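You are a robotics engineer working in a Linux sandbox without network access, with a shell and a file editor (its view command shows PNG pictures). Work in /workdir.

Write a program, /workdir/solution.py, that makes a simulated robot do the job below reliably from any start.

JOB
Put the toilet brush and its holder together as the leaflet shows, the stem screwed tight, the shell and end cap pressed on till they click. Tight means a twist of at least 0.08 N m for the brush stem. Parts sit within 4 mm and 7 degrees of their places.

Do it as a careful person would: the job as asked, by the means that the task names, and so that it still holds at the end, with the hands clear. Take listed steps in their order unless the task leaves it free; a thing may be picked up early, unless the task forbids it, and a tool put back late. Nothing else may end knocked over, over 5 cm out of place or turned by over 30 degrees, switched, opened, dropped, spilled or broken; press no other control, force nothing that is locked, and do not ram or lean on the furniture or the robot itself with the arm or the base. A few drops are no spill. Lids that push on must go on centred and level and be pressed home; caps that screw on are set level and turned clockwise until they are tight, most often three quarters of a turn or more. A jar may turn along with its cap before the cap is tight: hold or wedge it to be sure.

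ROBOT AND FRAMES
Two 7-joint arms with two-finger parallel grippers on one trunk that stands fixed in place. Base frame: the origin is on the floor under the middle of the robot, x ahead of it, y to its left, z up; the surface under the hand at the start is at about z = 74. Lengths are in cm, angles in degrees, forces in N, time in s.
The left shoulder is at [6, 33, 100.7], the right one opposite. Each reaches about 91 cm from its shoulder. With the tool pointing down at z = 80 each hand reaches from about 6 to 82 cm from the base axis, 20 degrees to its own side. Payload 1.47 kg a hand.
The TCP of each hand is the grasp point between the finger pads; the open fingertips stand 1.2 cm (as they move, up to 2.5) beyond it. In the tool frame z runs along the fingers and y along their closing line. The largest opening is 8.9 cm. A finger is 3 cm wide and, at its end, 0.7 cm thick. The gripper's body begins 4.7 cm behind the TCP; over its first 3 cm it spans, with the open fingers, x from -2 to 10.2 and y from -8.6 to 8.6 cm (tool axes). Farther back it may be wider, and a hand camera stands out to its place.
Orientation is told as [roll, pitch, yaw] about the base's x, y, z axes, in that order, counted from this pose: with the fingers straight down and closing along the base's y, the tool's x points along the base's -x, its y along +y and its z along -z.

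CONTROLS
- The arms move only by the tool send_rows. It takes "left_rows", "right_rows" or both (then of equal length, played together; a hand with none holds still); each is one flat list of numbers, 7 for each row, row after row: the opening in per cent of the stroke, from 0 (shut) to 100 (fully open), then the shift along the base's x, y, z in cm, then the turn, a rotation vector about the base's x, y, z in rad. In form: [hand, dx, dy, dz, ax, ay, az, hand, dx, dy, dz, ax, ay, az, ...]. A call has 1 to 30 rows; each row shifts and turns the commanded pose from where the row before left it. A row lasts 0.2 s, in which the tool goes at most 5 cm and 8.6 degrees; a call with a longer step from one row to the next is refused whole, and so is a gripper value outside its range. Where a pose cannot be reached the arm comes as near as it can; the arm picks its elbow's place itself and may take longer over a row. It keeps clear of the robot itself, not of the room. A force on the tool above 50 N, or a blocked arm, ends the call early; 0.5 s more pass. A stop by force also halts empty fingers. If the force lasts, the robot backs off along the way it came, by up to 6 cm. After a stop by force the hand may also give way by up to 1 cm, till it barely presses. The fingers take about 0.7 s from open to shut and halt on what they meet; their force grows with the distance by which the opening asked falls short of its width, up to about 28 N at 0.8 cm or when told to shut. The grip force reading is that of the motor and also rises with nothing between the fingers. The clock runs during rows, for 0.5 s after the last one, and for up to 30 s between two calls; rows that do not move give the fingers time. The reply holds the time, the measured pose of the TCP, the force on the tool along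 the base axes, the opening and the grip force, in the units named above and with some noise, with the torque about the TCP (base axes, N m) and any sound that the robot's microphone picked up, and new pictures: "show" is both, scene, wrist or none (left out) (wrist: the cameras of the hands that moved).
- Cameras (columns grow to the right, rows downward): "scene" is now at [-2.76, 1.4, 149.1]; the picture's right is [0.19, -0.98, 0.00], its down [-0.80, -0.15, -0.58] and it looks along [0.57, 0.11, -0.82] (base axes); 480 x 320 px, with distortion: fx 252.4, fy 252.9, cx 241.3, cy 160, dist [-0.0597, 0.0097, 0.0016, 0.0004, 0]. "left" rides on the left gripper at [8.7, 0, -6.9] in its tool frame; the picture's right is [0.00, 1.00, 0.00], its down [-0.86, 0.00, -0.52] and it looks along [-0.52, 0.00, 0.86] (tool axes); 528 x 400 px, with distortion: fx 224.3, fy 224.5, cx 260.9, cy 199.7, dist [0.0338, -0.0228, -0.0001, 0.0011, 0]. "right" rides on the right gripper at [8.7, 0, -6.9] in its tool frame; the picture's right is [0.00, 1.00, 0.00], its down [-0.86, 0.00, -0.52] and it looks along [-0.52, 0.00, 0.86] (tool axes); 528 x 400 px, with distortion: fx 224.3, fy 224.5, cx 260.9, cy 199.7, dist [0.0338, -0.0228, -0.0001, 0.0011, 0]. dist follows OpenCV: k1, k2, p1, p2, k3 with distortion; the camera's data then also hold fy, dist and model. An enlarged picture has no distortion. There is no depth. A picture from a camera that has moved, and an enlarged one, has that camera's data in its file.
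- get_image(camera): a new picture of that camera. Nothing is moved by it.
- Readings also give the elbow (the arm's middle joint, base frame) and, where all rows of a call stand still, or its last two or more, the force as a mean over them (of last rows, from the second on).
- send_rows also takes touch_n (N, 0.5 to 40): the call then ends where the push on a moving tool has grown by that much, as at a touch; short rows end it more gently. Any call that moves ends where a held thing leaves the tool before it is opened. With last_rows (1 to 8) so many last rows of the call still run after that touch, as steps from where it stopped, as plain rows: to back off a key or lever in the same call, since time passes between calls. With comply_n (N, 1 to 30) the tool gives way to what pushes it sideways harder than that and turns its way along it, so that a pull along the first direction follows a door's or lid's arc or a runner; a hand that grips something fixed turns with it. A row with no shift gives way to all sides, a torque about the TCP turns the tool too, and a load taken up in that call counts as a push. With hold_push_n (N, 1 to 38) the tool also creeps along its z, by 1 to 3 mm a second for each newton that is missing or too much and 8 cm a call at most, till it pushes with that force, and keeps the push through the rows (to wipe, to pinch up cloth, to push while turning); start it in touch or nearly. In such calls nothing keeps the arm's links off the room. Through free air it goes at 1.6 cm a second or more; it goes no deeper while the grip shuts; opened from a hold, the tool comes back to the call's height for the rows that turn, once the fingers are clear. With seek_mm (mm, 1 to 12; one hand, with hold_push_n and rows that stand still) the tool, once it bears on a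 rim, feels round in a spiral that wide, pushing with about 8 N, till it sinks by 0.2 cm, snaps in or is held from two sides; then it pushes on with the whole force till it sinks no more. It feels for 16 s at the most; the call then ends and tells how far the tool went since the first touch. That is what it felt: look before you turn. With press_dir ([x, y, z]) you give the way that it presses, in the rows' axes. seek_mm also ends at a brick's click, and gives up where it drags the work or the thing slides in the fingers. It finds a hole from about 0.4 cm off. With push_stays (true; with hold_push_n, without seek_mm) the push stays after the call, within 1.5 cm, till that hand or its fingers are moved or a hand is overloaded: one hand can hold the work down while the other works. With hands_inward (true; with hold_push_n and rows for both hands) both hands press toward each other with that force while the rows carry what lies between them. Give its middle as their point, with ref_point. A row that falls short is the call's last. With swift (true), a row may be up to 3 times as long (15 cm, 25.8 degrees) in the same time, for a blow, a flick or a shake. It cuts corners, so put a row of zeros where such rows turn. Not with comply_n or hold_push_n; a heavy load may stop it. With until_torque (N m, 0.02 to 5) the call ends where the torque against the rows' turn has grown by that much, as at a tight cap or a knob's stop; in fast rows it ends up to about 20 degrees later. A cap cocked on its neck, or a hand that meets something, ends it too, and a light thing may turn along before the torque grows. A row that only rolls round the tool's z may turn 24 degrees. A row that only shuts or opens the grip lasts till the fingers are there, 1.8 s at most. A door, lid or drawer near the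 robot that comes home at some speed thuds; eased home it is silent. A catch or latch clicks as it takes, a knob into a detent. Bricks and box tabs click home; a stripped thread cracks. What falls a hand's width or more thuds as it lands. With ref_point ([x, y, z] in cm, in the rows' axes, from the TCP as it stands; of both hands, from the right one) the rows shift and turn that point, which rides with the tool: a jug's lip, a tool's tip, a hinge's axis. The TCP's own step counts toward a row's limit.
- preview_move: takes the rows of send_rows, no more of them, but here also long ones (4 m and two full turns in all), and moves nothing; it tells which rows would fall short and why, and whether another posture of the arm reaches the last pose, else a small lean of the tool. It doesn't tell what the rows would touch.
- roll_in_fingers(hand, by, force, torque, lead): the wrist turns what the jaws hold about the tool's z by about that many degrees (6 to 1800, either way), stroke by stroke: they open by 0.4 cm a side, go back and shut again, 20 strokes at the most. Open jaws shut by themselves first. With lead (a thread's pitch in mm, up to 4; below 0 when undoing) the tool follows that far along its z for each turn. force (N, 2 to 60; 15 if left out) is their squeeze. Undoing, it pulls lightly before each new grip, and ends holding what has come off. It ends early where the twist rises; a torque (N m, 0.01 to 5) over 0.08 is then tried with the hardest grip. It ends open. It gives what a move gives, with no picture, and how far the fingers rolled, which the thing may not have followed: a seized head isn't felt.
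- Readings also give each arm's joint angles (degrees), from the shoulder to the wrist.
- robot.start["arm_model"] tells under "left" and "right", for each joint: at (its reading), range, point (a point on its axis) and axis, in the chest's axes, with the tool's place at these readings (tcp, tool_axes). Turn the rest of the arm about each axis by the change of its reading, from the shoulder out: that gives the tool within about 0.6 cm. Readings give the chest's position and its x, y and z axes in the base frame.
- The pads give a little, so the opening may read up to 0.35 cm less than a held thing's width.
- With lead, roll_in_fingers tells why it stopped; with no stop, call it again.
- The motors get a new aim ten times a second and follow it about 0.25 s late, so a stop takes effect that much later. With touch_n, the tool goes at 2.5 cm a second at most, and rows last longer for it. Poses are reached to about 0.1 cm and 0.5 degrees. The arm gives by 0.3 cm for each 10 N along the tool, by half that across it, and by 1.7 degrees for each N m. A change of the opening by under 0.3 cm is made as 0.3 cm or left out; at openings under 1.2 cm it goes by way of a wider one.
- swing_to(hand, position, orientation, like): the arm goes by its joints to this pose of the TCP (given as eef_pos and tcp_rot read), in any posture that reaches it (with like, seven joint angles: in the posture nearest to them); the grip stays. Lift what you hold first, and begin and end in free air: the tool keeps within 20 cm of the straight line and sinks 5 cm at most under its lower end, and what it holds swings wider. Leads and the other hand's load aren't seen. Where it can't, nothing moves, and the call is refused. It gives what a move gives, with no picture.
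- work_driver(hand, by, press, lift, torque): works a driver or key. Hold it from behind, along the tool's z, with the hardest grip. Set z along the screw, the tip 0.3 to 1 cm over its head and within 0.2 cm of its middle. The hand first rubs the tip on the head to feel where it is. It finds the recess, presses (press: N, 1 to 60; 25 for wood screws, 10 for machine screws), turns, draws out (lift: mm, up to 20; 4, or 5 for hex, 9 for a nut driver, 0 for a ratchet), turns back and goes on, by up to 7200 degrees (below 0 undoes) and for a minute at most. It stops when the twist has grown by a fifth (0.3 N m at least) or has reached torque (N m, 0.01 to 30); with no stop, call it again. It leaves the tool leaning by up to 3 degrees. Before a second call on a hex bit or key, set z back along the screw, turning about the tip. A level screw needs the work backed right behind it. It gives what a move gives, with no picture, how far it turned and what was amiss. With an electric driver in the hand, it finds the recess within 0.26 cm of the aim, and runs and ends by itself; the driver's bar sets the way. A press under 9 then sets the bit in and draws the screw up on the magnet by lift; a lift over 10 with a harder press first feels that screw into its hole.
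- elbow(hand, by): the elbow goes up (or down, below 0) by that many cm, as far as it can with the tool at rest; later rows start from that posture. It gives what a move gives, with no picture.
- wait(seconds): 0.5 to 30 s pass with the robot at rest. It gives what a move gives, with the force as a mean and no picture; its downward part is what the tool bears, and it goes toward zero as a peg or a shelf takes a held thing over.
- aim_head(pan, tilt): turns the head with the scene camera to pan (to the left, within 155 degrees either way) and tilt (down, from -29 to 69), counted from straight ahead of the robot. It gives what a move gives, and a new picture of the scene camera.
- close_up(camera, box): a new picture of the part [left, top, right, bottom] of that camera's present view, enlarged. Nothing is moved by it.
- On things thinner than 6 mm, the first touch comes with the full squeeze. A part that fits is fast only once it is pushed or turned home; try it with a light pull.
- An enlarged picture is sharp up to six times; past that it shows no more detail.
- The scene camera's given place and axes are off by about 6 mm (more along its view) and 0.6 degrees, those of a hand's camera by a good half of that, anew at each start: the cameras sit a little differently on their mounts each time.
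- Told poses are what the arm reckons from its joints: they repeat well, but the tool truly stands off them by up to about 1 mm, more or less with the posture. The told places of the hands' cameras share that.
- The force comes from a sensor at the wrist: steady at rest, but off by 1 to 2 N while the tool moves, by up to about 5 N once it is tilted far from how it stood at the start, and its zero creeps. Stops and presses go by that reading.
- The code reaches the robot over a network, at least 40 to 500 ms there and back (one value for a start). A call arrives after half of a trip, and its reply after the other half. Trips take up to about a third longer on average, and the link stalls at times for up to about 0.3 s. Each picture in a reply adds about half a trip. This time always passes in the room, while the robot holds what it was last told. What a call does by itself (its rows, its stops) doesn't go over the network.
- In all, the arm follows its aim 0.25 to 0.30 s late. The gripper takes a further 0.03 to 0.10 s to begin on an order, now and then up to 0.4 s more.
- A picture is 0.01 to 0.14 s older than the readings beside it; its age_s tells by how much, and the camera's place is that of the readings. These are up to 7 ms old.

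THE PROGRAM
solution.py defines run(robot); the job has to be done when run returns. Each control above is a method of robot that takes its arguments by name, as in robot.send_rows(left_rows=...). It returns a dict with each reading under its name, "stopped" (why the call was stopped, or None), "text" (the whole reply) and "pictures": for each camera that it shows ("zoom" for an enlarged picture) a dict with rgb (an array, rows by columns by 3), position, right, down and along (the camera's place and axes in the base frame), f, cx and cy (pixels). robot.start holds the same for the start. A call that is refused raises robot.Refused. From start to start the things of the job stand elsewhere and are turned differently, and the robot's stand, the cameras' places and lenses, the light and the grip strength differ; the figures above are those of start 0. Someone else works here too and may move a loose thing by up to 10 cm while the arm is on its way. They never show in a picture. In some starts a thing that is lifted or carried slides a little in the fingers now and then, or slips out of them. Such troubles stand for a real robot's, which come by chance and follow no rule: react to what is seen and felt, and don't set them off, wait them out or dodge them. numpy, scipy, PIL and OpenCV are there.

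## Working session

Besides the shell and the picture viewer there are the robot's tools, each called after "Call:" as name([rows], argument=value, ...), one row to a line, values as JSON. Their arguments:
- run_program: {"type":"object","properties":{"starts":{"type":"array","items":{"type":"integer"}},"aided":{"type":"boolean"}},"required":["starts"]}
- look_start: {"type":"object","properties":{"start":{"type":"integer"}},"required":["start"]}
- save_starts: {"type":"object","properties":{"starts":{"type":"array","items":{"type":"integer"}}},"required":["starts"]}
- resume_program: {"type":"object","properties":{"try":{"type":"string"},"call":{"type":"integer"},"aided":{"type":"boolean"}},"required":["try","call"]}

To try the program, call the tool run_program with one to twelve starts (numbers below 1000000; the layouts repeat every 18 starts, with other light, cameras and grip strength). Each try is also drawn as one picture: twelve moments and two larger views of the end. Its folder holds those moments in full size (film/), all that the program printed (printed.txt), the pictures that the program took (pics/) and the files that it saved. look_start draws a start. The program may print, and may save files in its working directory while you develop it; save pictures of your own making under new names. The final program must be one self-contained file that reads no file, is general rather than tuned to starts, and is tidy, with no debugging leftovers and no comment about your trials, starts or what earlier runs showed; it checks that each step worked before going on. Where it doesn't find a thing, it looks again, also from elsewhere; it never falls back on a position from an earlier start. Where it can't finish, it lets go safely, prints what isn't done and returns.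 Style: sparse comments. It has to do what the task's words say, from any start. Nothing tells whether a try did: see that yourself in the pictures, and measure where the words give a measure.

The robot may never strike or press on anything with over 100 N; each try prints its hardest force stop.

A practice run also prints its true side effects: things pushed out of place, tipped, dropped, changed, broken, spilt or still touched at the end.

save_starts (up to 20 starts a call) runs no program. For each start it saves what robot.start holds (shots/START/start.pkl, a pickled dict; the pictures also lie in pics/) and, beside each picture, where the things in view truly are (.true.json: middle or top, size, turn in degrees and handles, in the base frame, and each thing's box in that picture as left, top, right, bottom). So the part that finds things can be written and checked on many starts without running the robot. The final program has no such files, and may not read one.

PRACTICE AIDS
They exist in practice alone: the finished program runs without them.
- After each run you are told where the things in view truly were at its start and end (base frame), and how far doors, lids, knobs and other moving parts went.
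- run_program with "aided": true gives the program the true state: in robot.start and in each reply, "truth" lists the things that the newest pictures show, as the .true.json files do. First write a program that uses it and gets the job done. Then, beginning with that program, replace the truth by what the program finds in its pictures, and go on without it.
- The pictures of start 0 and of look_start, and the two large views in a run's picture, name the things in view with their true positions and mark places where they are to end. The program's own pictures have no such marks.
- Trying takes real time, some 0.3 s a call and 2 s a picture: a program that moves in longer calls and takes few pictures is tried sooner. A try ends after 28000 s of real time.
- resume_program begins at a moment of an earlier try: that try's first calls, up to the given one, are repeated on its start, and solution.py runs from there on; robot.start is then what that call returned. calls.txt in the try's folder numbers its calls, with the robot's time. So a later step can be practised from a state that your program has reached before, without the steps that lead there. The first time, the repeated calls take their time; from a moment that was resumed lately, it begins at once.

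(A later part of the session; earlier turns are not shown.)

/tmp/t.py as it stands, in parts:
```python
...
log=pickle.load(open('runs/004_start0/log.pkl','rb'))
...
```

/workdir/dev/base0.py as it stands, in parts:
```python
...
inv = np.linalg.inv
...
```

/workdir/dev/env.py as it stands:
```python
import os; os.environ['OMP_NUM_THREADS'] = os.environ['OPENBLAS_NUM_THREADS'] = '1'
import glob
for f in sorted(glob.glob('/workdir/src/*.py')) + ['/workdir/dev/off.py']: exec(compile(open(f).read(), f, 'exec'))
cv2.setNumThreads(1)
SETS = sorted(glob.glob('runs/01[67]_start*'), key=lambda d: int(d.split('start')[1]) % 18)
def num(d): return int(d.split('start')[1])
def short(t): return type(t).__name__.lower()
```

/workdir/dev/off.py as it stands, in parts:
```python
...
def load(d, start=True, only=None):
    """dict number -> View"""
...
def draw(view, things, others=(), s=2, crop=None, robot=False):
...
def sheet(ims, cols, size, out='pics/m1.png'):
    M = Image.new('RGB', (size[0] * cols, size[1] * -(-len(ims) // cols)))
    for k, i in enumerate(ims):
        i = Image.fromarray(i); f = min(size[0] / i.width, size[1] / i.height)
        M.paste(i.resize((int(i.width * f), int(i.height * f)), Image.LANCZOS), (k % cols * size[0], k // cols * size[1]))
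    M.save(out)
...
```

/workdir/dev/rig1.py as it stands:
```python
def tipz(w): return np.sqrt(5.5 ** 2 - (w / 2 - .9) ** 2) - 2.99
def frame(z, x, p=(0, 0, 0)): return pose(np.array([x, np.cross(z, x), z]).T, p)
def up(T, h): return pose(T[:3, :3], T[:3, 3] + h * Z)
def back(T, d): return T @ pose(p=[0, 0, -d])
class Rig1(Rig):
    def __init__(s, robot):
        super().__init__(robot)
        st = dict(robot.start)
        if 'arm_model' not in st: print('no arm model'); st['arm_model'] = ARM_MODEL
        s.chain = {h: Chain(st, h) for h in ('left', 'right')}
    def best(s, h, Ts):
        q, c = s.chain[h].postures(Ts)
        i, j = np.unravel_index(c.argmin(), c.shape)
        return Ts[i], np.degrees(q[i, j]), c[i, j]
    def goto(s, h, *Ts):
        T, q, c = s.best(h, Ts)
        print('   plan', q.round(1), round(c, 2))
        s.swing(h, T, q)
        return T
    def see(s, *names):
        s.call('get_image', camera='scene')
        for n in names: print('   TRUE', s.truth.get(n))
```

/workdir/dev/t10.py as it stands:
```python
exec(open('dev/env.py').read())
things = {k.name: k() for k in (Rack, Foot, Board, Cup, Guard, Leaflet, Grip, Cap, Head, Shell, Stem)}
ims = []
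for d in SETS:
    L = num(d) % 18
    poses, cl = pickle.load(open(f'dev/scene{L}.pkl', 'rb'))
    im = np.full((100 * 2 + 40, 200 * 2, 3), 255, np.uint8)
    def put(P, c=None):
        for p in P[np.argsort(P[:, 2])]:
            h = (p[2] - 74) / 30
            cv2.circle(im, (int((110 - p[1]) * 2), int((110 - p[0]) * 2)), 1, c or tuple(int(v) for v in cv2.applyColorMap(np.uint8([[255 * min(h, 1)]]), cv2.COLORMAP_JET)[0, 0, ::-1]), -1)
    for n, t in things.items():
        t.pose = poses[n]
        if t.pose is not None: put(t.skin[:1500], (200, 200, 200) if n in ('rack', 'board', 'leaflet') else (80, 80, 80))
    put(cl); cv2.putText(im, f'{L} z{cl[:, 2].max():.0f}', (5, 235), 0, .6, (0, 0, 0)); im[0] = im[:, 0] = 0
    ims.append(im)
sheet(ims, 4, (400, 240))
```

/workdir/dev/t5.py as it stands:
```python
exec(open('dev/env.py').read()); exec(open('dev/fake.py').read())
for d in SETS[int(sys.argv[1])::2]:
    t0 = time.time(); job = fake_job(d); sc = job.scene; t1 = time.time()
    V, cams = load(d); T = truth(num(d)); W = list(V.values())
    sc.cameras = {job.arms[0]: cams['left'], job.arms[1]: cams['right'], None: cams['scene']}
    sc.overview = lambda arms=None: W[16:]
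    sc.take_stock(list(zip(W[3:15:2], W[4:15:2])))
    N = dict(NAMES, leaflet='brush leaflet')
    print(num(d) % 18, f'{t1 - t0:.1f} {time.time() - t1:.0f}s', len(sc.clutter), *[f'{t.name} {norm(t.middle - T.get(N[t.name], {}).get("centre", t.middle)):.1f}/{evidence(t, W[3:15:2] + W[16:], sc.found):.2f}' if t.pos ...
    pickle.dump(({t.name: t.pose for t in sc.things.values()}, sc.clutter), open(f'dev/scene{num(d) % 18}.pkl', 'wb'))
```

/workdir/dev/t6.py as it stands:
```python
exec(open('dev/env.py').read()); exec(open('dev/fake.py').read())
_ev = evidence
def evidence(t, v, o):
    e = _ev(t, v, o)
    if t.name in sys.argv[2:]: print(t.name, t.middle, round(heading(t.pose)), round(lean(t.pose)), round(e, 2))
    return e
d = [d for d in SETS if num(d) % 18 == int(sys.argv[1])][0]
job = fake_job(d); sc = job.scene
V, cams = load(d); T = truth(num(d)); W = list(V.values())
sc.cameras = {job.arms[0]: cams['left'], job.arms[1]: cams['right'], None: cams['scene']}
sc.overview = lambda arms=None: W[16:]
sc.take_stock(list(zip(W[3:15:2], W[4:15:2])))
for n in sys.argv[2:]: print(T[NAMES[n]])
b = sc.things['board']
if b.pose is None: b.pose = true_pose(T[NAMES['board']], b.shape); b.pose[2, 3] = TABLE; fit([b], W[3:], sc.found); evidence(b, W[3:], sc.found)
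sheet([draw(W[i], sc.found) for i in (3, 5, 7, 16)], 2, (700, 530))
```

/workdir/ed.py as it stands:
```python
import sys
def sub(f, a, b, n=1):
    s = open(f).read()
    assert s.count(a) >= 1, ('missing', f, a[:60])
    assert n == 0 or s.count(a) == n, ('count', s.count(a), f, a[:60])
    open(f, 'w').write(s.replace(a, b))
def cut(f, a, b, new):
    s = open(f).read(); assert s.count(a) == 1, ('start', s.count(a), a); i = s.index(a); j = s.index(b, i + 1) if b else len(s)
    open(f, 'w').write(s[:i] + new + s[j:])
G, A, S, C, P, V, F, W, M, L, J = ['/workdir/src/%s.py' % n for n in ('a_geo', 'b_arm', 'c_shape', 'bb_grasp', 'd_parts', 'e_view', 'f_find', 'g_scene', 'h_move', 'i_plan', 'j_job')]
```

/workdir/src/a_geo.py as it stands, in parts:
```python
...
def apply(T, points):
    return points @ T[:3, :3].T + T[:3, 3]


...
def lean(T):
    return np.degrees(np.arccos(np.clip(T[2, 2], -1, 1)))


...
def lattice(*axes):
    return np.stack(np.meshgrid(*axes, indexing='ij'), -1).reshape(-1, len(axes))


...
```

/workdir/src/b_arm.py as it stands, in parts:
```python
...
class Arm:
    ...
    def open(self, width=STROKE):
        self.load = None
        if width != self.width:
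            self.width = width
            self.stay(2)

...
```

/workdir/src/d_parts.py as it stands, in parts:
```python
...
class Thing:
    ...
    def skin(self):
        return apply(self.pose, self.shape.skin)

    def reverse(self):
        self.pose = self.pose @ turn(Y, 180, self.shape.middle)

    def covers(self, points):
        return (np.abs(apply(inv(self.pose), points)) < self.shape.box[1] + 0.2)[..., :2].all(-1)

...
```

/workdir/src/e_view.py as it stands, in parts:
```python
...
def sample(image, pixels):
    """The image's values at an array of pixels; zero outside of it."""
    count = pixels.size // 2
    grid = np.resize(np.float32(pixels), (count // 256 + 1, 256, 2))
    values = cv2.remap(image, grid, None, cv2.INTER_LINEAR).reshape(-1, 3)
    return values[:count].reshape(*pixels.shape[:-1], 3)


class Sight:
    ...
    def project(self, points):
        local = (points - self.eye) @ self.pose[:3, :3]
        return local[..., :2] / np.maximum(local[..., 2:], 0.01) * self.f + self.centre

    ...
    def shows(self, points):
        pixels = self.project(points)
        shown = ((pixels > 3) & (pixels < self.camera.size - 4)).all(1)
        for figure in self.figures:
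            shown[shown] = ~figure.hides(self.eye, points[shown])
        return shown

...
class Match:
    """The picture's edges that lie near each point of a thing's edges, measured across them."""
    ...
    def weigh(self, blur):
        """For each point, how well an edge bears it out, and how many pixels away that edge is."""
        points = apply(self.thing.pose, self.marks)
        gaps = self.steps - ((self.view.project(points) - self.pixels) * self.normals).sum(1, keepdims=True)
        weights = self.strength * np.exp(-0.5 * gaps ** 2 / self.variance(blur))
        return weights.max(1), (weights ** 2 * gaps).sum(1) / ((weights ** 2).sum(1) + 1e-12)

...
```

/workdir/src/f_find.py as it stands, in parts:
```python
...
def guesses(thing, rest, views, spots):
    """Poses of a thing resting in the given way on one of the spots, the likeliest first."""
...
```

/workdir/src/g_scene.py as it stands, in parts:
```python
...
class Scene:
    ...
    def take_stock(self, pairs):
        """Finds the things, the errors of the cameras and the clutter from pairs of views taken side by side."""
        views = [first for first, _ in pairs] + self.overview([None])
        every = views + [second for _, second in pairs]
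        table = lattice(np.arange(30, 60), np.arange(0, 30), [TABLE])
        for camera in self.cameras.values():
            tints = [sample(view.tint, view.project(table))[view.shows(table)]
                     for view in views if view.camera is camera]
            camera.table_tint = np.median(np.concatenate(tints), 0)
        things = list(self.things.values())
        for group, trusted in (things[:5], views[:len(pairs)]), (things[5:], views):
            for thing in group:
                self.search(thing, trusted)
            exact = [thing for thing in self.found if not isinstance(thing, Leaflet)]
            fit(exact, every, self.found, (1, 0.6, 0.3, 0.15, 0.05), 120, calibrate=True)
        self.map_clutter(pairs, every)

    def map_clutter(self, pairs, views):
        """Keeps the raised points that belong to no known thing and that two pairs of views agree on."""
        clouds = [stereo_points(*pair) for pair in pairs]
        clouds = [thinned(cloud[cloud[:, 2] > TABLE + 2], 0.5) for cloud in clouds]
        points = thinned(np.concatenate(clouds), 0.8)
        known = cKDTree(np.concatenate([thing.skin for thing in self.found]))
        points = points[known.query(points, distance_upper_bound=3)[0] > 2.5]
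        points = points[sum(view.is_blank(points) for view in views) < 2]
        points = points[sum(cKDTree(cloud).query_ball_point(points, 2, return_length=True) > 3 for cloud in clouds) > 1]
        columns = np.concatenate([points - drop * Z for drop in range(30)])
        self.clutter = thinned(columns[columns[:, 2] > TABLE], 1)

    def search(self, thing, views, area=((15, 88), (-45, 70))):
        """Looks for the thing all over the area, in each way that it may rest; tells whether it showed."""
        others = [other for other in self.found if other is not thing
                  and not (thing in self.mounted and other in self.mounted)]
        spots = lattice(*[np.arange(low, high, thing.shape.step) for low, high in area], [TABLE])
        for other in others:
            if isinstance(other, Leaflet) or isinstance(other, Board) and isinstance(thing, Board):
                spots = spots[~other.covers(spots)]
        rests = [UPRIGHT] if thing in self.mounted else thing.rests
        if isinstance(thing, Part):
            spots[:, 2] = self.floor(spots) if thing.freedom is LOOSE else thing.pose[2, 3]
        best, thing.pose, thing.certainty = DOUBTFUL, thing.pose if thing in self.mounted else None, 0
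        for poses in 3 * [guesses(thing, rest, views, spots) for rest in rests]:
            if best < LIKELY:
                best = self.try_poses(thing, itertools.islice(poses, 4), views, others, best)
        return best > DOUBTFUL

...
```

View /workdir/pics/m2.png

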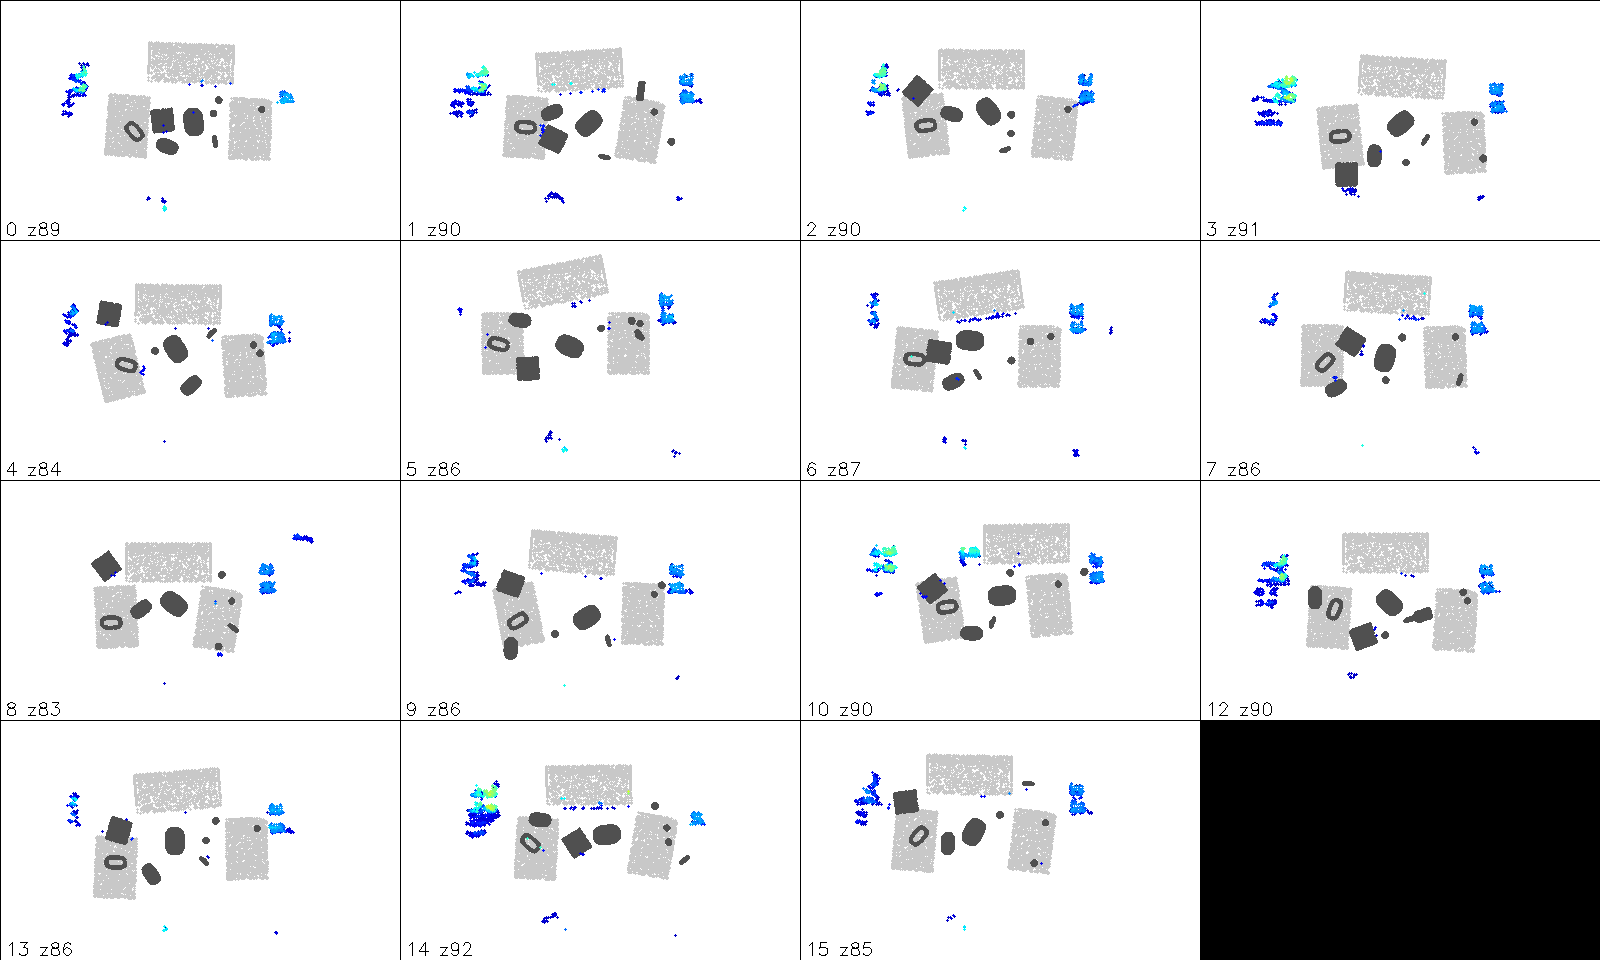

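```bash
cd /workdir && python - <<'EOF'
from ed import *
sub(P, """    def covers(self, points):
        return (np.abs(apply(inv(self.pose), points)) < self.shape.box[1] + 0.2)[..., :2].all(-1)""", """    def covers(self, points, margin=0.2):
        return (np.abs(apply(inv(self.pose), points)) < self.shape.box[1] + margin)[..., :2].all(-1)""")
sub(W, """            if isinstance(other, Leaflet) or isinstance(other, Board) and isinstance(thing, Board):
                spots = spots[~other.covers(spots)]""", """            if Leaflet in (type(thing), type(other)) or isinstance(other, Board) and isinstance(thing, Board):
                spots = spots[~other.covers(spots, 0.8 * thing.shape.box[1, :2].min())]""")
sub(W, "(Rack, Foot, Board, Cup, Guard, Leaflet, Grip, Cap, Head, Shell, Stem)", "(Rack, Foot, Cup, Guard, Leaflet, Board, Grip, Cap, Head, Shell, Stem)")
sub(W, "(things[:5], views[:len(pairs)]), (things[5:], views)", "(things[:4], views[:len(pairs)]), (things[4:], views)")
sub(W, "cloud[:, 2] > TABLE + 2]", "cloud[:, 2] > TABLE + 2.5]")
sub(W, """        columns = np""", """        points = points[cKDTree(points).query_ball_point(points, 3, return_length=True) > 18]
        columns = np""")
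sub(W, "distance_upper_bound=3)[0] > 2.5]", "distance_upper_bound=4)[0] > 3]")
EOF
(python dev/t5.py 0 > /tmp/a.txt 2>&1 & python dev/t5.py 1 > /tmp/b.txt 2>&1; wait); cat /tmp/a.txt /tmp/b.txt | sort -n; python dev/t10.py; cp pics/m1.png pics/m2.png
cat > dev/t12.py <<'EOF'
exec(open('dev/env.py').read())
ims = []
for L in (0, 4):
    d = [d for d in SETS if num(d) % 18 == L][0]
    V, cams = load(d); W = list(V.values()); poses, cl = pickle.load(open(f'dev/scene{L}.pkl', 'rb'))
    c = Cup(); c.pose = poses['cup']
    if lean(c.pose) > 90: c.reverse()
    for k in (3, 5, 7):
        fit([c], [W[k]]); m = Match(W[k], c, [], .1, 200)
        table = lattice(np.arange(30, 60), np.arange(0, 30), [TABLE]); tt = np.median(sample(W[k].tint, W[k].project(table))[W[k].shows(table)], 0)
        print(L, k, m.weigh(.03)[0].mean(), W[k].faint, np.percentile(sample(W[k].tint, W[k].project(c.skin[:200])) - tt, [20, 50, 80], axis=0).T.ravel())
        ims.append(draw(W[k], [c], s=5, crop=c))
sheet(ims, 3, (330, 330))
EOF
python dev/t12.py
```

```text
0 0.9 17s 984 rack 0.1/0.93 foot 0.2/0.96 cup 0.2/0.88 guard 0.1/0.99 leaflet 0.3/0.87 board 0.2/1.02 grip 0.2/1.00 cap 0.1/0.93 head 0.2/1.06 shell 0.1/0.96 stem 0.2/0.90
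1 0.8 17s 1553 rack 0.2/0.98 foot 0.1/1.03 cup 0.2/0.96 guard 0.2/1.04 leaflet 0.3/1.08 board 0.1/1.03 grip 0.2/0.92 cap 0.2/0.90 head 0.3/1.03 shell 0.2/0.99 stem 0.2/1.00
2 0.8 20s 1317 rack 0.2/0.97 foot 0.2/0.99 cup 0.3/0.97 guard 0.2/1.02 leaflet 0.4/1.07 board 0.2/1.03 grip 0.2/1.02 cap 0.2/0.92 head 0.1/0.97 shell 0.3/0.94 stem 0.2/0.81
3 0.8 19s 2234 rack 0.1/0.91 foot 0.1/0.96 cup 0.2/0.96 guard 0.1/1.01 leaflet 0.2/1.05 board 0.2/1.00 grip 0.1/1.02 cap 0.1/0.90 head 0.1/0.99 shell 0.2/1.01 stem 0.1/0.86
4 0.8 15s 956 rack 0.2/0.98 foot 0.3/1.01 cup 0.2/0.98 guard 0.1/1.05 leaflet 0.0/1.13 board 0.4/1.06 grip 0.1/1.10 cap 0.2/1.03 head 0.2/1.07 shell 0.4/1.05 stem 0.1/1.00
5 0.9 15s 613 rack 0.1/0.98 foot 0.2/0.99 cup 0.2/0.95 guard 0.1/1.01 leaflet 0.0/1.05 board 41.0/0.57 grip 0.1/1.01 cap 0.1/0.95 head 0.3/1.18 shell 0.1/1.09 stem 0.1/1.01
6 0.8 15s 877 rack 0.3/0.99 foot 0.2/0.97 cup 0.2/1.00 guard 0.2/1.01 leaflet 0.0/1.00 board 0.4/1.03 grip 0.2/0.91 cap 0.6/0.96 head 0.1/1.07 shell 0.2/0.92 stem 0.3/1.02
7 0.8 15s 801 rack 0.2/0.95 foot 0.2/1.04 cup 0.2/0.98 guard 0.2/1.02 leaflet 0.0/1.12 board 0.3/1.03 grip 0.1/1.04 cap 0.1/0.92 head 0.3/1.00 shell 0.3/1.01 stem 0.1/1.12
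8 0.8 15s 709 rack 0.1/0.95 foot 0.3/1.03 cup 0.1/0.97 guard 0.2/1.05 leaflet 0.1/1.02 board 0.3/1.08 grip 0.1/1.14 cap 0.2/0.96 head 0.2/1.06 shell 0.2/1.04 stem 0.1/1.00
9 0.8 14s 1075 rack 0.1/0.99 foot 0.1/1.02 cup 0.2/1.00 guard 0.2/1.02 leaflet 0.3/1.00 board 0.0/1.05 grip 0.2/1.04 cap 0.1/0.93 head 0.1/0.99 shell 0.2/1.01 stem 0.2/1.05
10 0.8 24s 1733 rack 0.2/0.90 foot 0.2/0.96 cup 0.2/0.94 guard 0.2/0.99 leaflet 0.1/1.10 board 0.4/0.95 grip 0.2/1.01 cap 0.1/0.80 head 0.2/0.90 shell 0.4/0.90 stem 0.1/0.97
12 0.8 16s 1561 rack 0.1/0.93 foot 0.1/1.00 cup 0.2/0.97 guard 0.2/1.01 leaflet 0.2/1.07 board 0.2/1.02 grip 0.1/0.98 cap 0.1/0.97 head 0.1/0.92 shell 0.1/0.93 stem 0.0/0.86
13 0.8 16s 786 rack 0.1/0.91 foot 0.1/0.98 cup 0.2/0.88 guard 0.2/1.04 leaflet 0.2/1.00 board 3.3/0.75 grip 0.1/0.99 cap 0.1/0.93 head 0.1/0.85 shell 0.1/1.00 stem 0.2/0.90
14 0.8 14s 2105 rack 0.1/0.95 foot 0.1/1.03 cup 0.1/1.01 guard 0.2/1.02 leaflet 0.0/1.02 board 0.0/1.07 grip 0.1/1.01 cap 0.1/1.05 head 0.2/0.80 shell 0.1/0.96 stem 0.1/0.92
15 0.8 15s 989 rack 0.1/0.98 foot 0.1/0.99 cup 0.2/0.98 guard 0.2/1.02 leaflet 0.3/1.09 board 0.2/1.06 grip 0.1/1.07 cap 0.1/0.97 head 0.2/1.30 shell 0.1/1.05 stem 0.2/1.07
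0 3 0.5983208044497595 0.036631965301930906 [-0.95 -0.77 -0.47  0.43  0.71  0.88 -0.03 -0.02 -0.  ]
0 5 0.46342615018829214 0.02929530641064048 [-1.55 -0.47 -0.22  0.3   0.49  1.18 -0.04 -0.03 -0.02]
0 7 0.6204826490236383 0.037201217599213125 [-1.57 -0.57 -0.21  0.27  0.43  1.12 -0.07 -0.05 -0.04]
4 3 0.6573895440786524 0.030660529844462873 [-1.   -0.6  -0.16  0.31  0.56  0.93 -0.06 -0.05 -0.04]
4 5 0.6397073557260466 0.025872160438448193 [-1.63 -0.41 -0.06  0.21  0.49  1.21 -0.07 -0.05 -0.04]
4 7 0.6023010896603168 0.030169899798929693 [-1.5  -0.65 -0.16  0.34  0.56  1.15 -0.07 -0.06 -0.05]
```

```bash
cd /workdir && python - <<'EOF'
from ed import *
sub(W, "(things[:4], views[:len(pairs)]), (things[4:], views)", "(things[:6], views[:len(pairs)]), (things[6:], views)")
EOF
(python dev/t5.py 0 > /tmp/a.txt 2>&1 & python dev/t5.py 1 > /tmp/b.txt 2>&1; wait); cat /tmp/a.txt /tmp/b.txt | sort -n | cut -d' ' -f1,4,9,10,13-16; python dev/t6.py 13 board
```

```text
0 984 cup 0.2/0.88 leaflet 0.3/0.85 board 0.2/1.02
1 1579 cup 0.2/0.96 leaflet 0.4/0.91 board 0.1/1.02
2 1384 cup 0.3/0.97 leaflet 0.5/0.88 board 0.3/1.03
3 2282 cup 0.2/0.96 leaflet 0.1/0.95 board 0.2/1.00
4 970 cup 0.2/0.98 leaflet 0.4/0.73 board 0.4/1.06
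5 624 cup 0.2/0.96 leaflet 0.0/0.71 board 0.4/1.04
6 872 cup 0.2/1.00 leaflet 0.0/0.78 board 0.4/1.04
7 833 cup 0.2/0.98 leaflet 0.0/0.86 board 0.4/1.03
8 709 cup 0.1/0.96 leaflet 0.2/0.81 board 0.3/1.09
9 1050 cup 0.2/1.00 leaflet 0.3/0.93 board 0.0/1.05
10 2197 cup 0.2/0.95 leaflet 10.7/0.59 board 0.4/0.95
12 1632 cup 0.2/0.97 leaflet 0.3/0.91 board 0.2/1.02
13 803 cup 0.1/0.89 leaflet 0.1/0.58 board 0.2/0.97
14 2089 cup 0.2/1.01 leaflet 0.0/0.90 board 0.0/1.06
15 1003 cup 0.2/0.97 leaflet 0.8/0.54 board 0.2/1.06
board [55.18 11.81 74.31] 4 0 0.4
board [50.5   7.26 74.34] 94 0 0.32
board [46.47 51.75 74.16] 87 0 0.57
board [33.78 52.39 74.13] 87 0 0.64
board [46.55 56.3  74.36] 90 0 0.36
board [45.96 11.56 74.27] 1 0 0.29
board [35.71  6.65 74.31] 94 0 0.29
board [41.83 52.   74.14] 87 0 0.67
board [46.69  6.59 74.31] 91 0 0.26
board [42.87  6.84 74.32] 92 0 0.24
board [53.21 41.11 74.33] -177 0 0.25
board [38.86 52.16 74.12] 87 0 0.85
{'name': 'holder parts board', 'centre': [38.8, 52.1, 74.5], 'size': [20.0, 30.0, 1.1], 'yaw': -92.0, 'tilt': 0, 'foot_top_z': [74.0, 75.1], 'box': [335, 9, 520, 200]}
```

```bash
cd /workdir && python - <<'EOF'
from ed import *
sub(W, "(things[:6], views[:len(pairs)]), (things[6:], views)", "(things[:4], views[:len(pairs)]), (things[4:], views)")
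sub(W, "for poses in 3 * [guesses(thing, rest, views, spots) for rest in rests]:", "for poses in (12 * [guesses(thing, rest, views, spots) for rest in rests])[:12]:")
EOF
(python dev/t5.py 0 > /tmp/a.txt 2>&1 & python dev/t5.py 1 > /tmp/b.txt 2>&1; wait); cat /tmp/a.txt /tmp/b.txt | sort -n | cut -d' ' -f1,3,4,9,10,13-30; python dev/t10.py
```

```text
0 20s 984 cup 0.2/0.88 leaflet 0.3/0.87 board 0.2/1.02 grip 0.2/1.00 cap 0.1/0.93 head 0.2/1.06 shell 0.1/0.96 stem 0.2/0.90
1 19s 1553 cup 0.2/0.96 leaflet 0.3/1.08 board 0.1/1.03 grip 0.2/0.92 cap 0.2/0.90 head 0.3/1.03 shell 0.2/0.99 stem 0.2/1.00
2 21s 1317 cup 0.3/0.97 leaflet 0.4/1.07 board 0.2/1.03 grip 0.2/1.02 cap 0.2/0.92 head 0.1/0.97 shell 0.3/0.94 stem 0.2/0.81
3 20s 2234 cup 0.2/0.96 leaflet 0.2/1.05 board 0.2/1.00 grip 0.1/1.02 cap 0.1/0.90 head 0.1/0.99 shell 0.2/1.01 stem 0.1/0.86
4 15s 956 cup 0.2/0.98 leaflet 0.0/1.13 board 0.4/1.06 grip 0.1/1.10 cap 0.2/1.03 head 0.2/1.07 shell 0.4/1.05 stem 0.1/1.00
5 19s 616 cup 0.1/0.95 leaflet 0.0/1.06 board 64.5/0.62 grip 0.1/1.01 cap 0.1/0.97 head 0.4/1.18 shell 0.1/1.09 stem 0.1/1.00
6 16s 877 cup 0.2/1.00 leaflet 0.0/1.00 board 0.4/1.03 grip 0.2/0.91 cap 0.6/0.96 head 0.1/1.07 shell 0.2/0.92 stem 0.3/1.02
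7 15s 801 cup 0.2/0.98 leaflet 0.0/1.12 board 0.3/1.03 grip 0.1/1.04 cap 0.1/0.92 head 0.3/1.00 shell 0.3/1.01 stem 0.1/1.12
8 18s 709 cup 0.1/0.97 leaflet 0.1/1.02 board 0.3/1.08 grip 0.1/1.14 cap 0.2/0.96 head 0.2/1.06 shell 0.2/1.04 stem 0.1/1.00
9 14s 1075 cup 0.2/1.00 leaflet 0.3/1.00 board 0.0/1.05 grip 0.2/1.04 cap 0.1/0.93 head 0.1/0.99 shell 0.2/1.01 stem 0.2/1.05
10 24s 1733 cup 0.2/0.94 leaflet 0.1/1.10 board 0.4/0.95 grip 0.2/1.01 cap 0.1/0.80 head 0.2/0.90 shell 0.4/0.90 stem 0.1/0.97
12 17s 1561 cup 0.2/0.97 leaflet 0.2/1.07 board 0.2/1.02 grip 0.1/0.98 cap 0.1/0.97 head 0.1/0.92 shell 0.1/0.93 stem 0.0/0.86
13 16s 775 cup 0.2/0.89 leaflet 0.2/1.00 board 0.2/0.97 grip 0.1/1.00 cap 0.1/0.92 head 0.1/0.85 shell 0.1/0.99 stem 0.2/0.90
14 13s 2105 cup 0.1/1.01 leaflet 0.0/1.02 board 0.0/1.07 grip 0.1/1.01 cap 0.1/1.05 head 0.2/0.80 shell 0.1/0.96 stem 0.1/0.92
15 14s 989 cup 0.2/0.98 leaflet 0.3/1.09 board 0.2/1.06 grip 0.1/1.07 cap 0.1/0.97 head 0.2/1.30 shell 0.1/1.05 stem 0.2/1.07
```

```bash
cd /workdir && python - <<'EOF'
from ed import *
sub(W, "(things[:4], views[:len(pairs)]), (things[4:], views)", "(things[:5], views[:len(pairs)]), (things[5:], views)")
sub(W, "Guard, Leaflet, Board, Grip", "Guard, Board, Leaflet, Grip")
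EOF
(python dev/t5.py 0 > /tmp/a.txt 2>&1 & python dev/t5.py 1 > /tmp/b.txt 2>&1; wait); cat /tmp/a.txt /tmp/b.txt | sort -n | cut -d' ' -f1,3,4,9,10,13-16 | paste - - -; python dev/t10.py
```

```text
0 19s 978 cup 0.2/0.88 board 0.2/1.02 leaflet 0.2/0.89	1 18s 1579 cup 0.2/0.96 board 0.1/1.02 leaflet 0.3/1.09	2 19s 1374 cup 0.3/0.96 board 0.3/1.03 leaflet 0.3/1.11
3 19s 2282 cup 0.2/0.96 board 0.2/1.00 leaflet 0.2/1.05	4 15s 984 cup 0.2/0.98 board 0.4/1.06 leaflet 0.0/1.15	5 15s 624 cup 0.2/0.96 board 0.4/1.04 leaflet 0.0/1.10
6 18s 872 cup 0.2/1.00 board 0.4/1.04 leaflet 0.0/1.02	7 16s 833 cup 0.2/0.98 board 0.4/1.03 leaflet 0.0/1.15	8 18s 709 cup 0.1/0.96 board 0.3/1.09 leaflet 0.1/1.03
9 15s 1055 cup 0.2/1.00 board 0.0/1.05 leaflet 0.2/1.01	10 24s 1729 cup 0.2/0.95 board 0.4/0.95 leaflet 0.1/1.12	12 19s 1632 cup 0.2/0.97 board 0.2/1.02 leaflet 0.2/1.07
13 16s 803 cup 0.1/0.89 board 0.2/0.97 leaflet 0.1/1.00	14 14s 2114 cup 0.2/1.01 board 0.0/1.07 leaflet 0.0/1.03	15 14s 992 cup 0.2/0.97 board 0.2/1.06 leaflet 0.4/1.04
```

View /workdir/pics/m1.png

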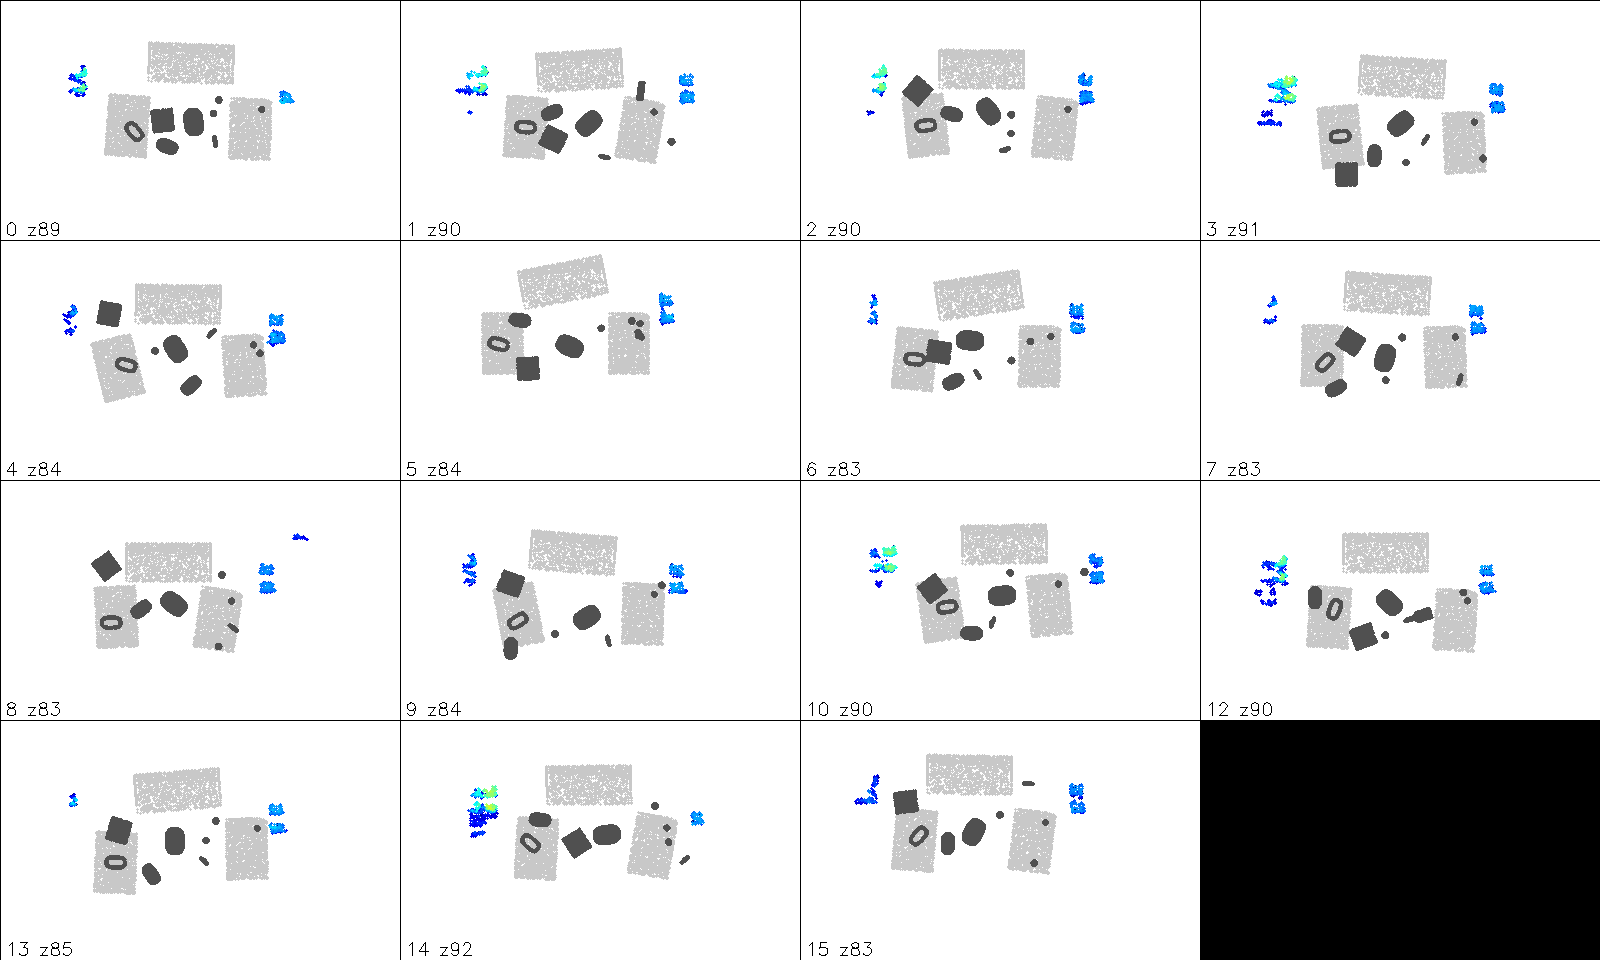

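```bash
cd /workdir && python - <<'EOF'
import pickle, glob, numpy as np
np.set_printoptions(precision=0, suppress=True, linewidth=170)
n=0
for f in sorted(glob.glob('runs/*/log.pkl')):
    try: L = pickle.load(open(f,'rb'))
    except Exception: continue
    for i,e in enumerate(L):
        if e[1]=='swing_to' and i:
            h=e[2]['hand']; a=np.array(L[i-1][3][h+'_joint angles']); b=np.array(e[3][h+'_joint angles'])
            n+=1
            if n%2 and n<50: print(f[5:18], h[0], 'dt %.1f'%(e[3]['time_s']-L[i-1][3]['time_s']), a, '->', b, 'like err', np.array(e[2].get('like',b))-b)
print(n)
EOF
grep -rhi "refused" runs/*/printed.txt runs/*/calls.txt | cut -c1-250 | sort | uniq -c | sort -rn | head
```

```text
005_start0/lo l dt 1.7 [  39.  -14.  -14.  125.   -4.   69. -153.] -> [  31.  -38.   -0.  143.   -9.   72. -107.] like err [-1.  0.  1.  0.  1. -0. -1.]
      4 Refused: it found no way there; nothing moved
      4     raise Refused(got["refused"])Traceback (most recent call last):
  File "<stdin>", line 9, in <module>
KeyError: 'left_joint angles'
```

```bash
cd /workdir && grep -H "swin" runs/*/printed.txt | cut -c1-200 | head -20; grep -l "found no way" runs/*/printed.txt; grep -B8 "found no way" runs/005_start0/printed.txt | cut -c1-220 | head -30; grep -n "swing" dev/rig1.py dev/x*.py dev/c1.py dev/base0.py | cut -c1-250| head
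```

```text
runs/013_start18/printed.txt:    s.swing(h, T, q)
runs/013_start18/printed.txt:  File "solution.py", line 68, in swing
runs/013_start18/printed.txt:    r = s.call('swing_to', hand=h, position=T[:3, 3].tolist(), orientation=Rot.from_matrix(T[:3, :3] @ DOWN).as_euler('xyz', degrees=True).tolist(), **kw)
runs/014_start18/printed.txt:    s.swing(h, T, q)
runs/014_start18/printed.txt:  File "solution.py", line 68, in swing
runs/014_start18/printed.txt:    r = s.call('swing_to', hand=h, position=T[:3, 3].tolist(), orientation=Rot.from_matrix(T[:3, :3] @ DOWN).as_euler('xyz', degrees=True).tolist(), **kw)
runs/017_start109/printed.txt: #25 t41 swin R  [47.99, -26.08, 108.11] [-0.2, 6.2, 90.1] F [-0.1, 0.0, -0.4] op 8.89 
runs/017_start109/printed.txt:   plan swing got [ 11. -10.   2. 108.  -6.  82. 103.]
runs/017_start110/printed.txt: #4 t9 swin L  [46.0, 13.87, 108.21] [0.0, 6.4, 90.0] F [0.0, 0.2, 0.2] op 8.88 
runs/017_start110/printed.txt:   plan swing got [ 22.  -9.   0. 109.   6.  78. -69.]
runs/017_start110/printed.txt: #18 t31 swin R  [44.05, 6.47, 107.81] [-0.1, 9.4, -90.1] F [0.1, 0.1, 0.0] op 8.88 
runs/017_start110/printed.txt:   plan swing got [ 42.   8.   1.  90.   7.  75. -48.]
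runs/017_start110/printed.txt: #31 t48 swin R  [35.44, -38.51, 111.33] [-0.1, -13.6, 70.0] F [-0.4, 0.1, 0.2] op 8.88 
runs/017_start110/printed.txt:   plan swing got [-21. -35.  -1. 125.  13.  90.  89.]
runs/017_start111/printed.txt: #17 t28 swin R  [43.98, 6.57, 107.84] [-0.2, 9.1, -90.0] F [0.1, 0.0, 0.0] op 8.88 
runs/017_start111/printed.txt:   plan swing got [ 42.   9.   2.  90.   7.  75. -48.]
runs/017_start111/printed.txt: #30 t46 swin R  [35.46, -38.51, 111.39] [-0.1, -13.7, 69.9] F [-0.2, 0.0, 0.2] op 8.88 
runs/017_start111/printed.txt:   plan swing got [-20. -35.  -1. 125.  13.  90.  89.]
runs/017_start113/printed.txt: #16 t24 swin L  [31.4, 52.54, 111.4] [0.1, -13.7, -69.9] F [0.4, 0.0, -0.3] op 8.88 
runs/017_start113/printed.txt:   plan swing got [-42. -25.  -4. 117.  11.  94.  65.]
runs/013_start18/printed.txt
runs/014_start18/printed.txt
runs/018_start10/printed.txt
runs/018_start28/printed.txt
dev/rig1.py:18:        s.swing(h, T, q)
dev/c1.py:17:            arm.link('swing_to', hand=arm.side, position=goal[:3, 3].tolist(), orientation=Rotation.from_matrix((goal @ DOWN)[:3, :3]).as_euler('xyz', degrees=True).tolist(), like=np.degrees(q1[0]).tolist())
dev/c1.py:18:            print('   plan swing got', np.degrees(arm.joints).round())
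dev/base0.py:66:    def swing(s, h, T, like=None):
dev/base0.py:68:        r = s.call('swing_to', hand=h, position=T[:3, 3].tolist(), orientation=Rot.from_matrix(T[:3, :3] @ DOWN).as_euler('xyz', degrees=True).tolist(), **kw)
```

```bash
cd /workdir && for r in 013_start18 014_start18 018_start10 018_start28; do grep -B3 -A9 "^Traceback" runs/$r/printed.txt | cut -c1-200; done; sed -n 1,22p dev/rig1.py | cut -c1-220; cat dev/c1.py | head -30 | cut -c1-220; grep -h "plan" runs/017_start11[01]/printed.txt | cut -c1-160
```

```text
134 t 180.1 right [55.23, -20.93, 91.3] [0.3, 0.1, 89.6] F [-0.3, -0.1, 0.4] [0.01, -0.06, 0.01] op 1.19 28.3 
135 t 181.8 right [55.19, -20.92, 111.25] [0.5, 0.1, 89.5] F [0.0, 0.3, -0.7] [-0.07, 0.01, 0.0] op 1.19 28.4 
   plan [  37.6   47.7   36.3   26.5  -27.6  109.1 -172.1] inf
Traceback (most recent call last):
  File "solution.py", line 273, in run
    try: _run(robot)
         ~~~~^^^^^^^
  File "solution.py", line 251, in run
    T = g.goto(R, *tops([f[0], f[1], 111], (90,))); side(g, R, L, 'brush stem', 10)
  File "solution.py", line 155, in goto
    s.swing(h, T, q)
    ~~~~~~~^^^^^^^^^
  File "solution.py", line 68, in swing
   TRUE {'name': 'end cap', 'centre': [60.0, 0.6, 75.0], 'size': [2.5, 2.5, 2.0], 'yaw': -93.0, 'tilt': 0, 'foot_top_z': [74.0, 76.0]}
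166 t 196.5 right [55.1, -20.63, 108.06] [0.2, -0.3, 89.6] F [-0.2, 0.0, 0.3] [-0.02, -0.03, 0.0] op 4.97 0.2 
   plan [  18.6   41.4   38.9   36.3  -26.4  107.3 -172.1] inf
Traceback (most recent call last):
  File "solution.py", line 269, in run
    try: _run(robot)
         ~~~~^^^^^^^
  File "solution.py", line 261, in run
    T = pick(g, R, 'end cap', 1.7, 2.5, yaws=(90,), z0=114)
  File "solution.py", line 169, in pick
    T = g.goto(h, *tops([c[0], c[1], z0], yaws or (yaw, yaw + 180)))
  File "solution.py", line 155, in goto
    s.swing(h, T, q)
133 t 254.2 right [52.21, 8.87, 110.98] [-0.2, 0.2, 135.2] F [-0.2, 0.1, -0.1] [0.0, -0.03, 0.01] op 4.96 0.0 
   plan [  27.6   45.3   23.9   29.5  -18.1  105.9 -172.1] inf
Traceback (most recent call last):
  File "solution.py", line 269, in run
    try: _run(robot)
         ~~~~^^^^^^^
  File "solution.py", line 255, in run
    T = pick(g, R, 'handle grip', 2.5, 2.4, yaws=(90,), z0=114)
  File "solution.py", line 169, in pick
    T = g.goto(h, *tops([c[0], c[1], z0], yaws or (yaw, yaw + 180)))
  File "solution.py", line 155, in goto
    s.swing(h, T, q)
133 t 185.9 right [36.38, 5.33, 112.83] [0.3, 0.2, -90.0] F [0.0, -0.2, 0.0] [0.02, -0.01, 0.02] op 5.02 0.1 
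   plan [  27.6   45.3   23.8   29.4  -18.   105.9 -172.1] inf
Traceback (most recent call last):
  File "solution.py", line 269, in run
    try: _run(robot)
         ~~~~^^^^^^^
  File "solution.py", line 255, in run
    T = pick(g, R, 'handle grip', 2.5, 2.4, yaws=(90,), z0=114)
  File "solution.py", line 169, in pick
    T = g.goto(h, *tops([c[0], c[1], z0], yaws or (yaw, yaw + 180)))
  File "solution.py", line 155, in goto
    s.swing(h, T, q)
def tipz(w): return np.sqrt(5.5 ** 2 - (w / 2 - .9) ** 2) - 2.99
def frame(z, x, p=(0, 0, 0)): return pose(np.array([x, np.cross(z, x), z]).T, p)
def up(T, h): return pose(T[:3, :3], T[:3, 3] + h * Z)
def back(T, d): return T @ pose(p=[0, 0, -d])
class Rig1(Rig):
    def __init__(s, robot):
        super().__init__(robot)
        st = dict(robot.start)
        if 'arm_model' not in st: print('no arm model'); st['arm_model'] = ARM_MODEL
        s.chain = {h: Chain(st, h) for h in ('left', 'right')}
    def best(s, h, Ts):
        q, c = s.chain[h].postures(Ts)
        i, j = np.unravel_index(c.argmin(), c.shape)
        return Ts[i], np.degrees(q[i, j]), c[i, j]
    def goto(s, h, *Ts):
        T, q, c = s.best(h, Ts)
        print('   plan', q.round(1), round(c, 2))
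        s.swing(h, T, q)
        return T
    def see(s, *names):
        s.call('get_image', camera='scene')
        for n in names: print('   TRUE', s.truth.get(n))
MOUNT = frame([0, 1, 0], [-.8549, 0, -.5188], [-.5188, 0, .8549], [8.7, 0, -6.9])
def eye_pose(position, az, el):
    return shift(position) @ turn(Z, az) @ turn(Y, el) @ frame(Y, Z, X, (0, 0, 0)) @ inv(MOUNT)
def travel(arm, goal):
    q1, c = arm.chain.reach([goal])
    if not np.isfinite(c[0]) or c[0] > 2.5: print('unreachable', goal[:3, 3], c); return False
    q0 = arm.chain.solve([arm.tool], arm.joints[None])[0]
    t = np.linspace(0, 1, 7)[1:, None]
    K = arm.chain.forward(q0 + t * (q1 - q0))[0]
    K[:, :3, 3] = arm.tool[:3, 3] + t * (goal[:3, 3] - arm.tool[:3, 3]); K[-1] = goal
    path = [arm.tool]
    for k in K: path += between(path[-1], k)
    arm.follow(path[1:])
    print('   plan', np.degrees(q1[0]).round(), c.round(2), 'got', np.degrees(arm.joints).round(), 'err', arm.tool[:3, 3] - goal[:3, 3], round(angle(arm.tool, goal), 2))
    if np.abs(arm.joints - q1[0]).max() > .45:
        try:
            arm.link('swing_to', hand=arm.side, position=goal[:3, 3].tolist(), orientation=Rotation.from_matrix((goal @ DOWN)[:3, :3]).as_euler('xyz', degrees=True).tolist(), like=np.degrees(q1[0]).tolist())
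            print('   plan swing got', np.degrees(arm.joints).round())
        except arm.link.robot.Refused as e: print('   plan refused', e)
    return True
def zoom(link, lens, cam, T, P, rad):
    c = apply(inv(T), np.array(P)); H, W = lens['rgb'].shape[:2]
    u = c[:2] / c[2] * lens['f'] + [lens['cx'], lens['cy']]
    hh = np.clip(rad * lens['f'] / c[2], H / 12, H / 2 - 1); ww = hh * W / H
    u = np.clip(u, [ww, hh], [W - ww, H - hh])
    link('close_up', camera=cam, box=[float(v) for v in (u[0] - ww, u[1] - hh, u[0] + ww, u[1] + hh)])
def run(robot):
    link = Link(robot); L, R = Arm(link, 'left'), Arm(link, 'right')
    for a in (L, R): a.slide(shift(Z * (110 - a.tool[2, 3])) @ a.tool)
    def pair(a, T):
   plan [ 22.  -9.   0. 109.   6.  78. -69.] [0.03] got [ 67. -12. -40. 109.  -2.  78. -62.] err [-0.05 -0.02 -0.03] 0.05
   plan swing got [ 22.  -9.   0. 109.   6.  78. -69.]
   plan [ -7. -32.  -1. 134.   4.  52. -10.] [0.] got [ -5. -32.  -3. 134.   3.  53.  -9.] err [-0.05  0.    0.06] 0.27
   plan [-20.  -6.  -0. 108. -11.  75.  72.] [0.04] got [-28.  -7.   8. 108. -10.  74.  72.] err [-0.08 -0.08 -0.02] 0.33
   plan [-44. -25.  -3. 117.  11.  94.  64.] [0.05] got [-36. -26.  -8. 117.   9.  94.  67.] err [ 0.04  0.01 -0.03] 0.39
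   plan [ 43.   8.   0.  91.   7.  75. -48.] [0.03] got [ 81.  11. -43.  90.  15.  76. -53.] err [-0.06  0.02  0.07] 0.18
   plan swing got [ 42.   8.   1.  90.   7.  75. -48.]
   plan [ 31. -18.   4. 122. -16.  55.  41.] [0.03] got [ 35. -18.   1. 121. -18.  56.  42.] err [-0.01 -0.02 -0.03] 0.6
   plan [ 11.  -9.   2. 108.  -6.  83. 103.] [0.07] got [ 15.  -9.  -2. 108.  -6.  83. 104.] err [ 0.01 -0.01  0.02] 0.22
   plan [-20. -35.  -1. 125.  13.  90.  89.] [0.06] got [  9. -38. -20. 125.   1.  88. 102.] err [ 0.07  0.04 -0.06] 0.11
   plan swing got [-21. -35.  -1. 125.  13.  90.  89.]
   plan [ 22.  -9.   0. 109.   6.  78. -69.] [0.03] got [ 22.  -9.   1. 108.   6.  78. -68.] err [ 0.02 -0.01  0.02] 0.21
   plan [ -7. -32.  -1. 134.   4.  52. -10.] [0.] got [ -6. -32.  -2. 134.   3.  52. -10.] err [-0.01  0.01 -0.01] 0.39
   plan [-20.  -6.  -0. 108. -11.  75.  72.] [0.04] got [-29.  -6.   8. 108. -10.  75.  72.] err [ 0.02 -0.06 -0.01] 0.43
   plan [-44. -25.  -3. 117.  11.  94.  64.] [0.05] got [-37. -26.  -8. 118.   9.  93.  66.] err [-0.1  -0.07 -0.04] 0.6
   plan [ 43.   8.   0.  90.   7.  75. -48.] [0.03] got [-15.  20.  70.  90. -13.  76. -35.] err [ 0.16 -0.03 -0.07] 0.34
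   plan swing got [ 42.   9.   2.  90.   7.  75. -48.]
   plan [ 31. -18.   4. 122. -16.  55.  41.] [0.03] got [ 33. -18.   2. 122. -17.  55.  42.] err [ 0.   -0.06 -0.  ] 0.36
   plan [ 11.  -9.   2. 108.  -6.  83. 103.] [0.07] got [ 16.  -9.  -4. 107.  -6.  84. 104.] err [ 0.13 -0.11  0.11] 0.67
   plan [-20. -35.  -1. 125.  13.  90.  89.] [0.06] got [  8. -38. -19. 126.   2.  88. 102.] err [-0.04 -0.02 -0.14] 0.25
   plan swing got [-20. -35.  -1. 125.  13.  90.  89.]
```

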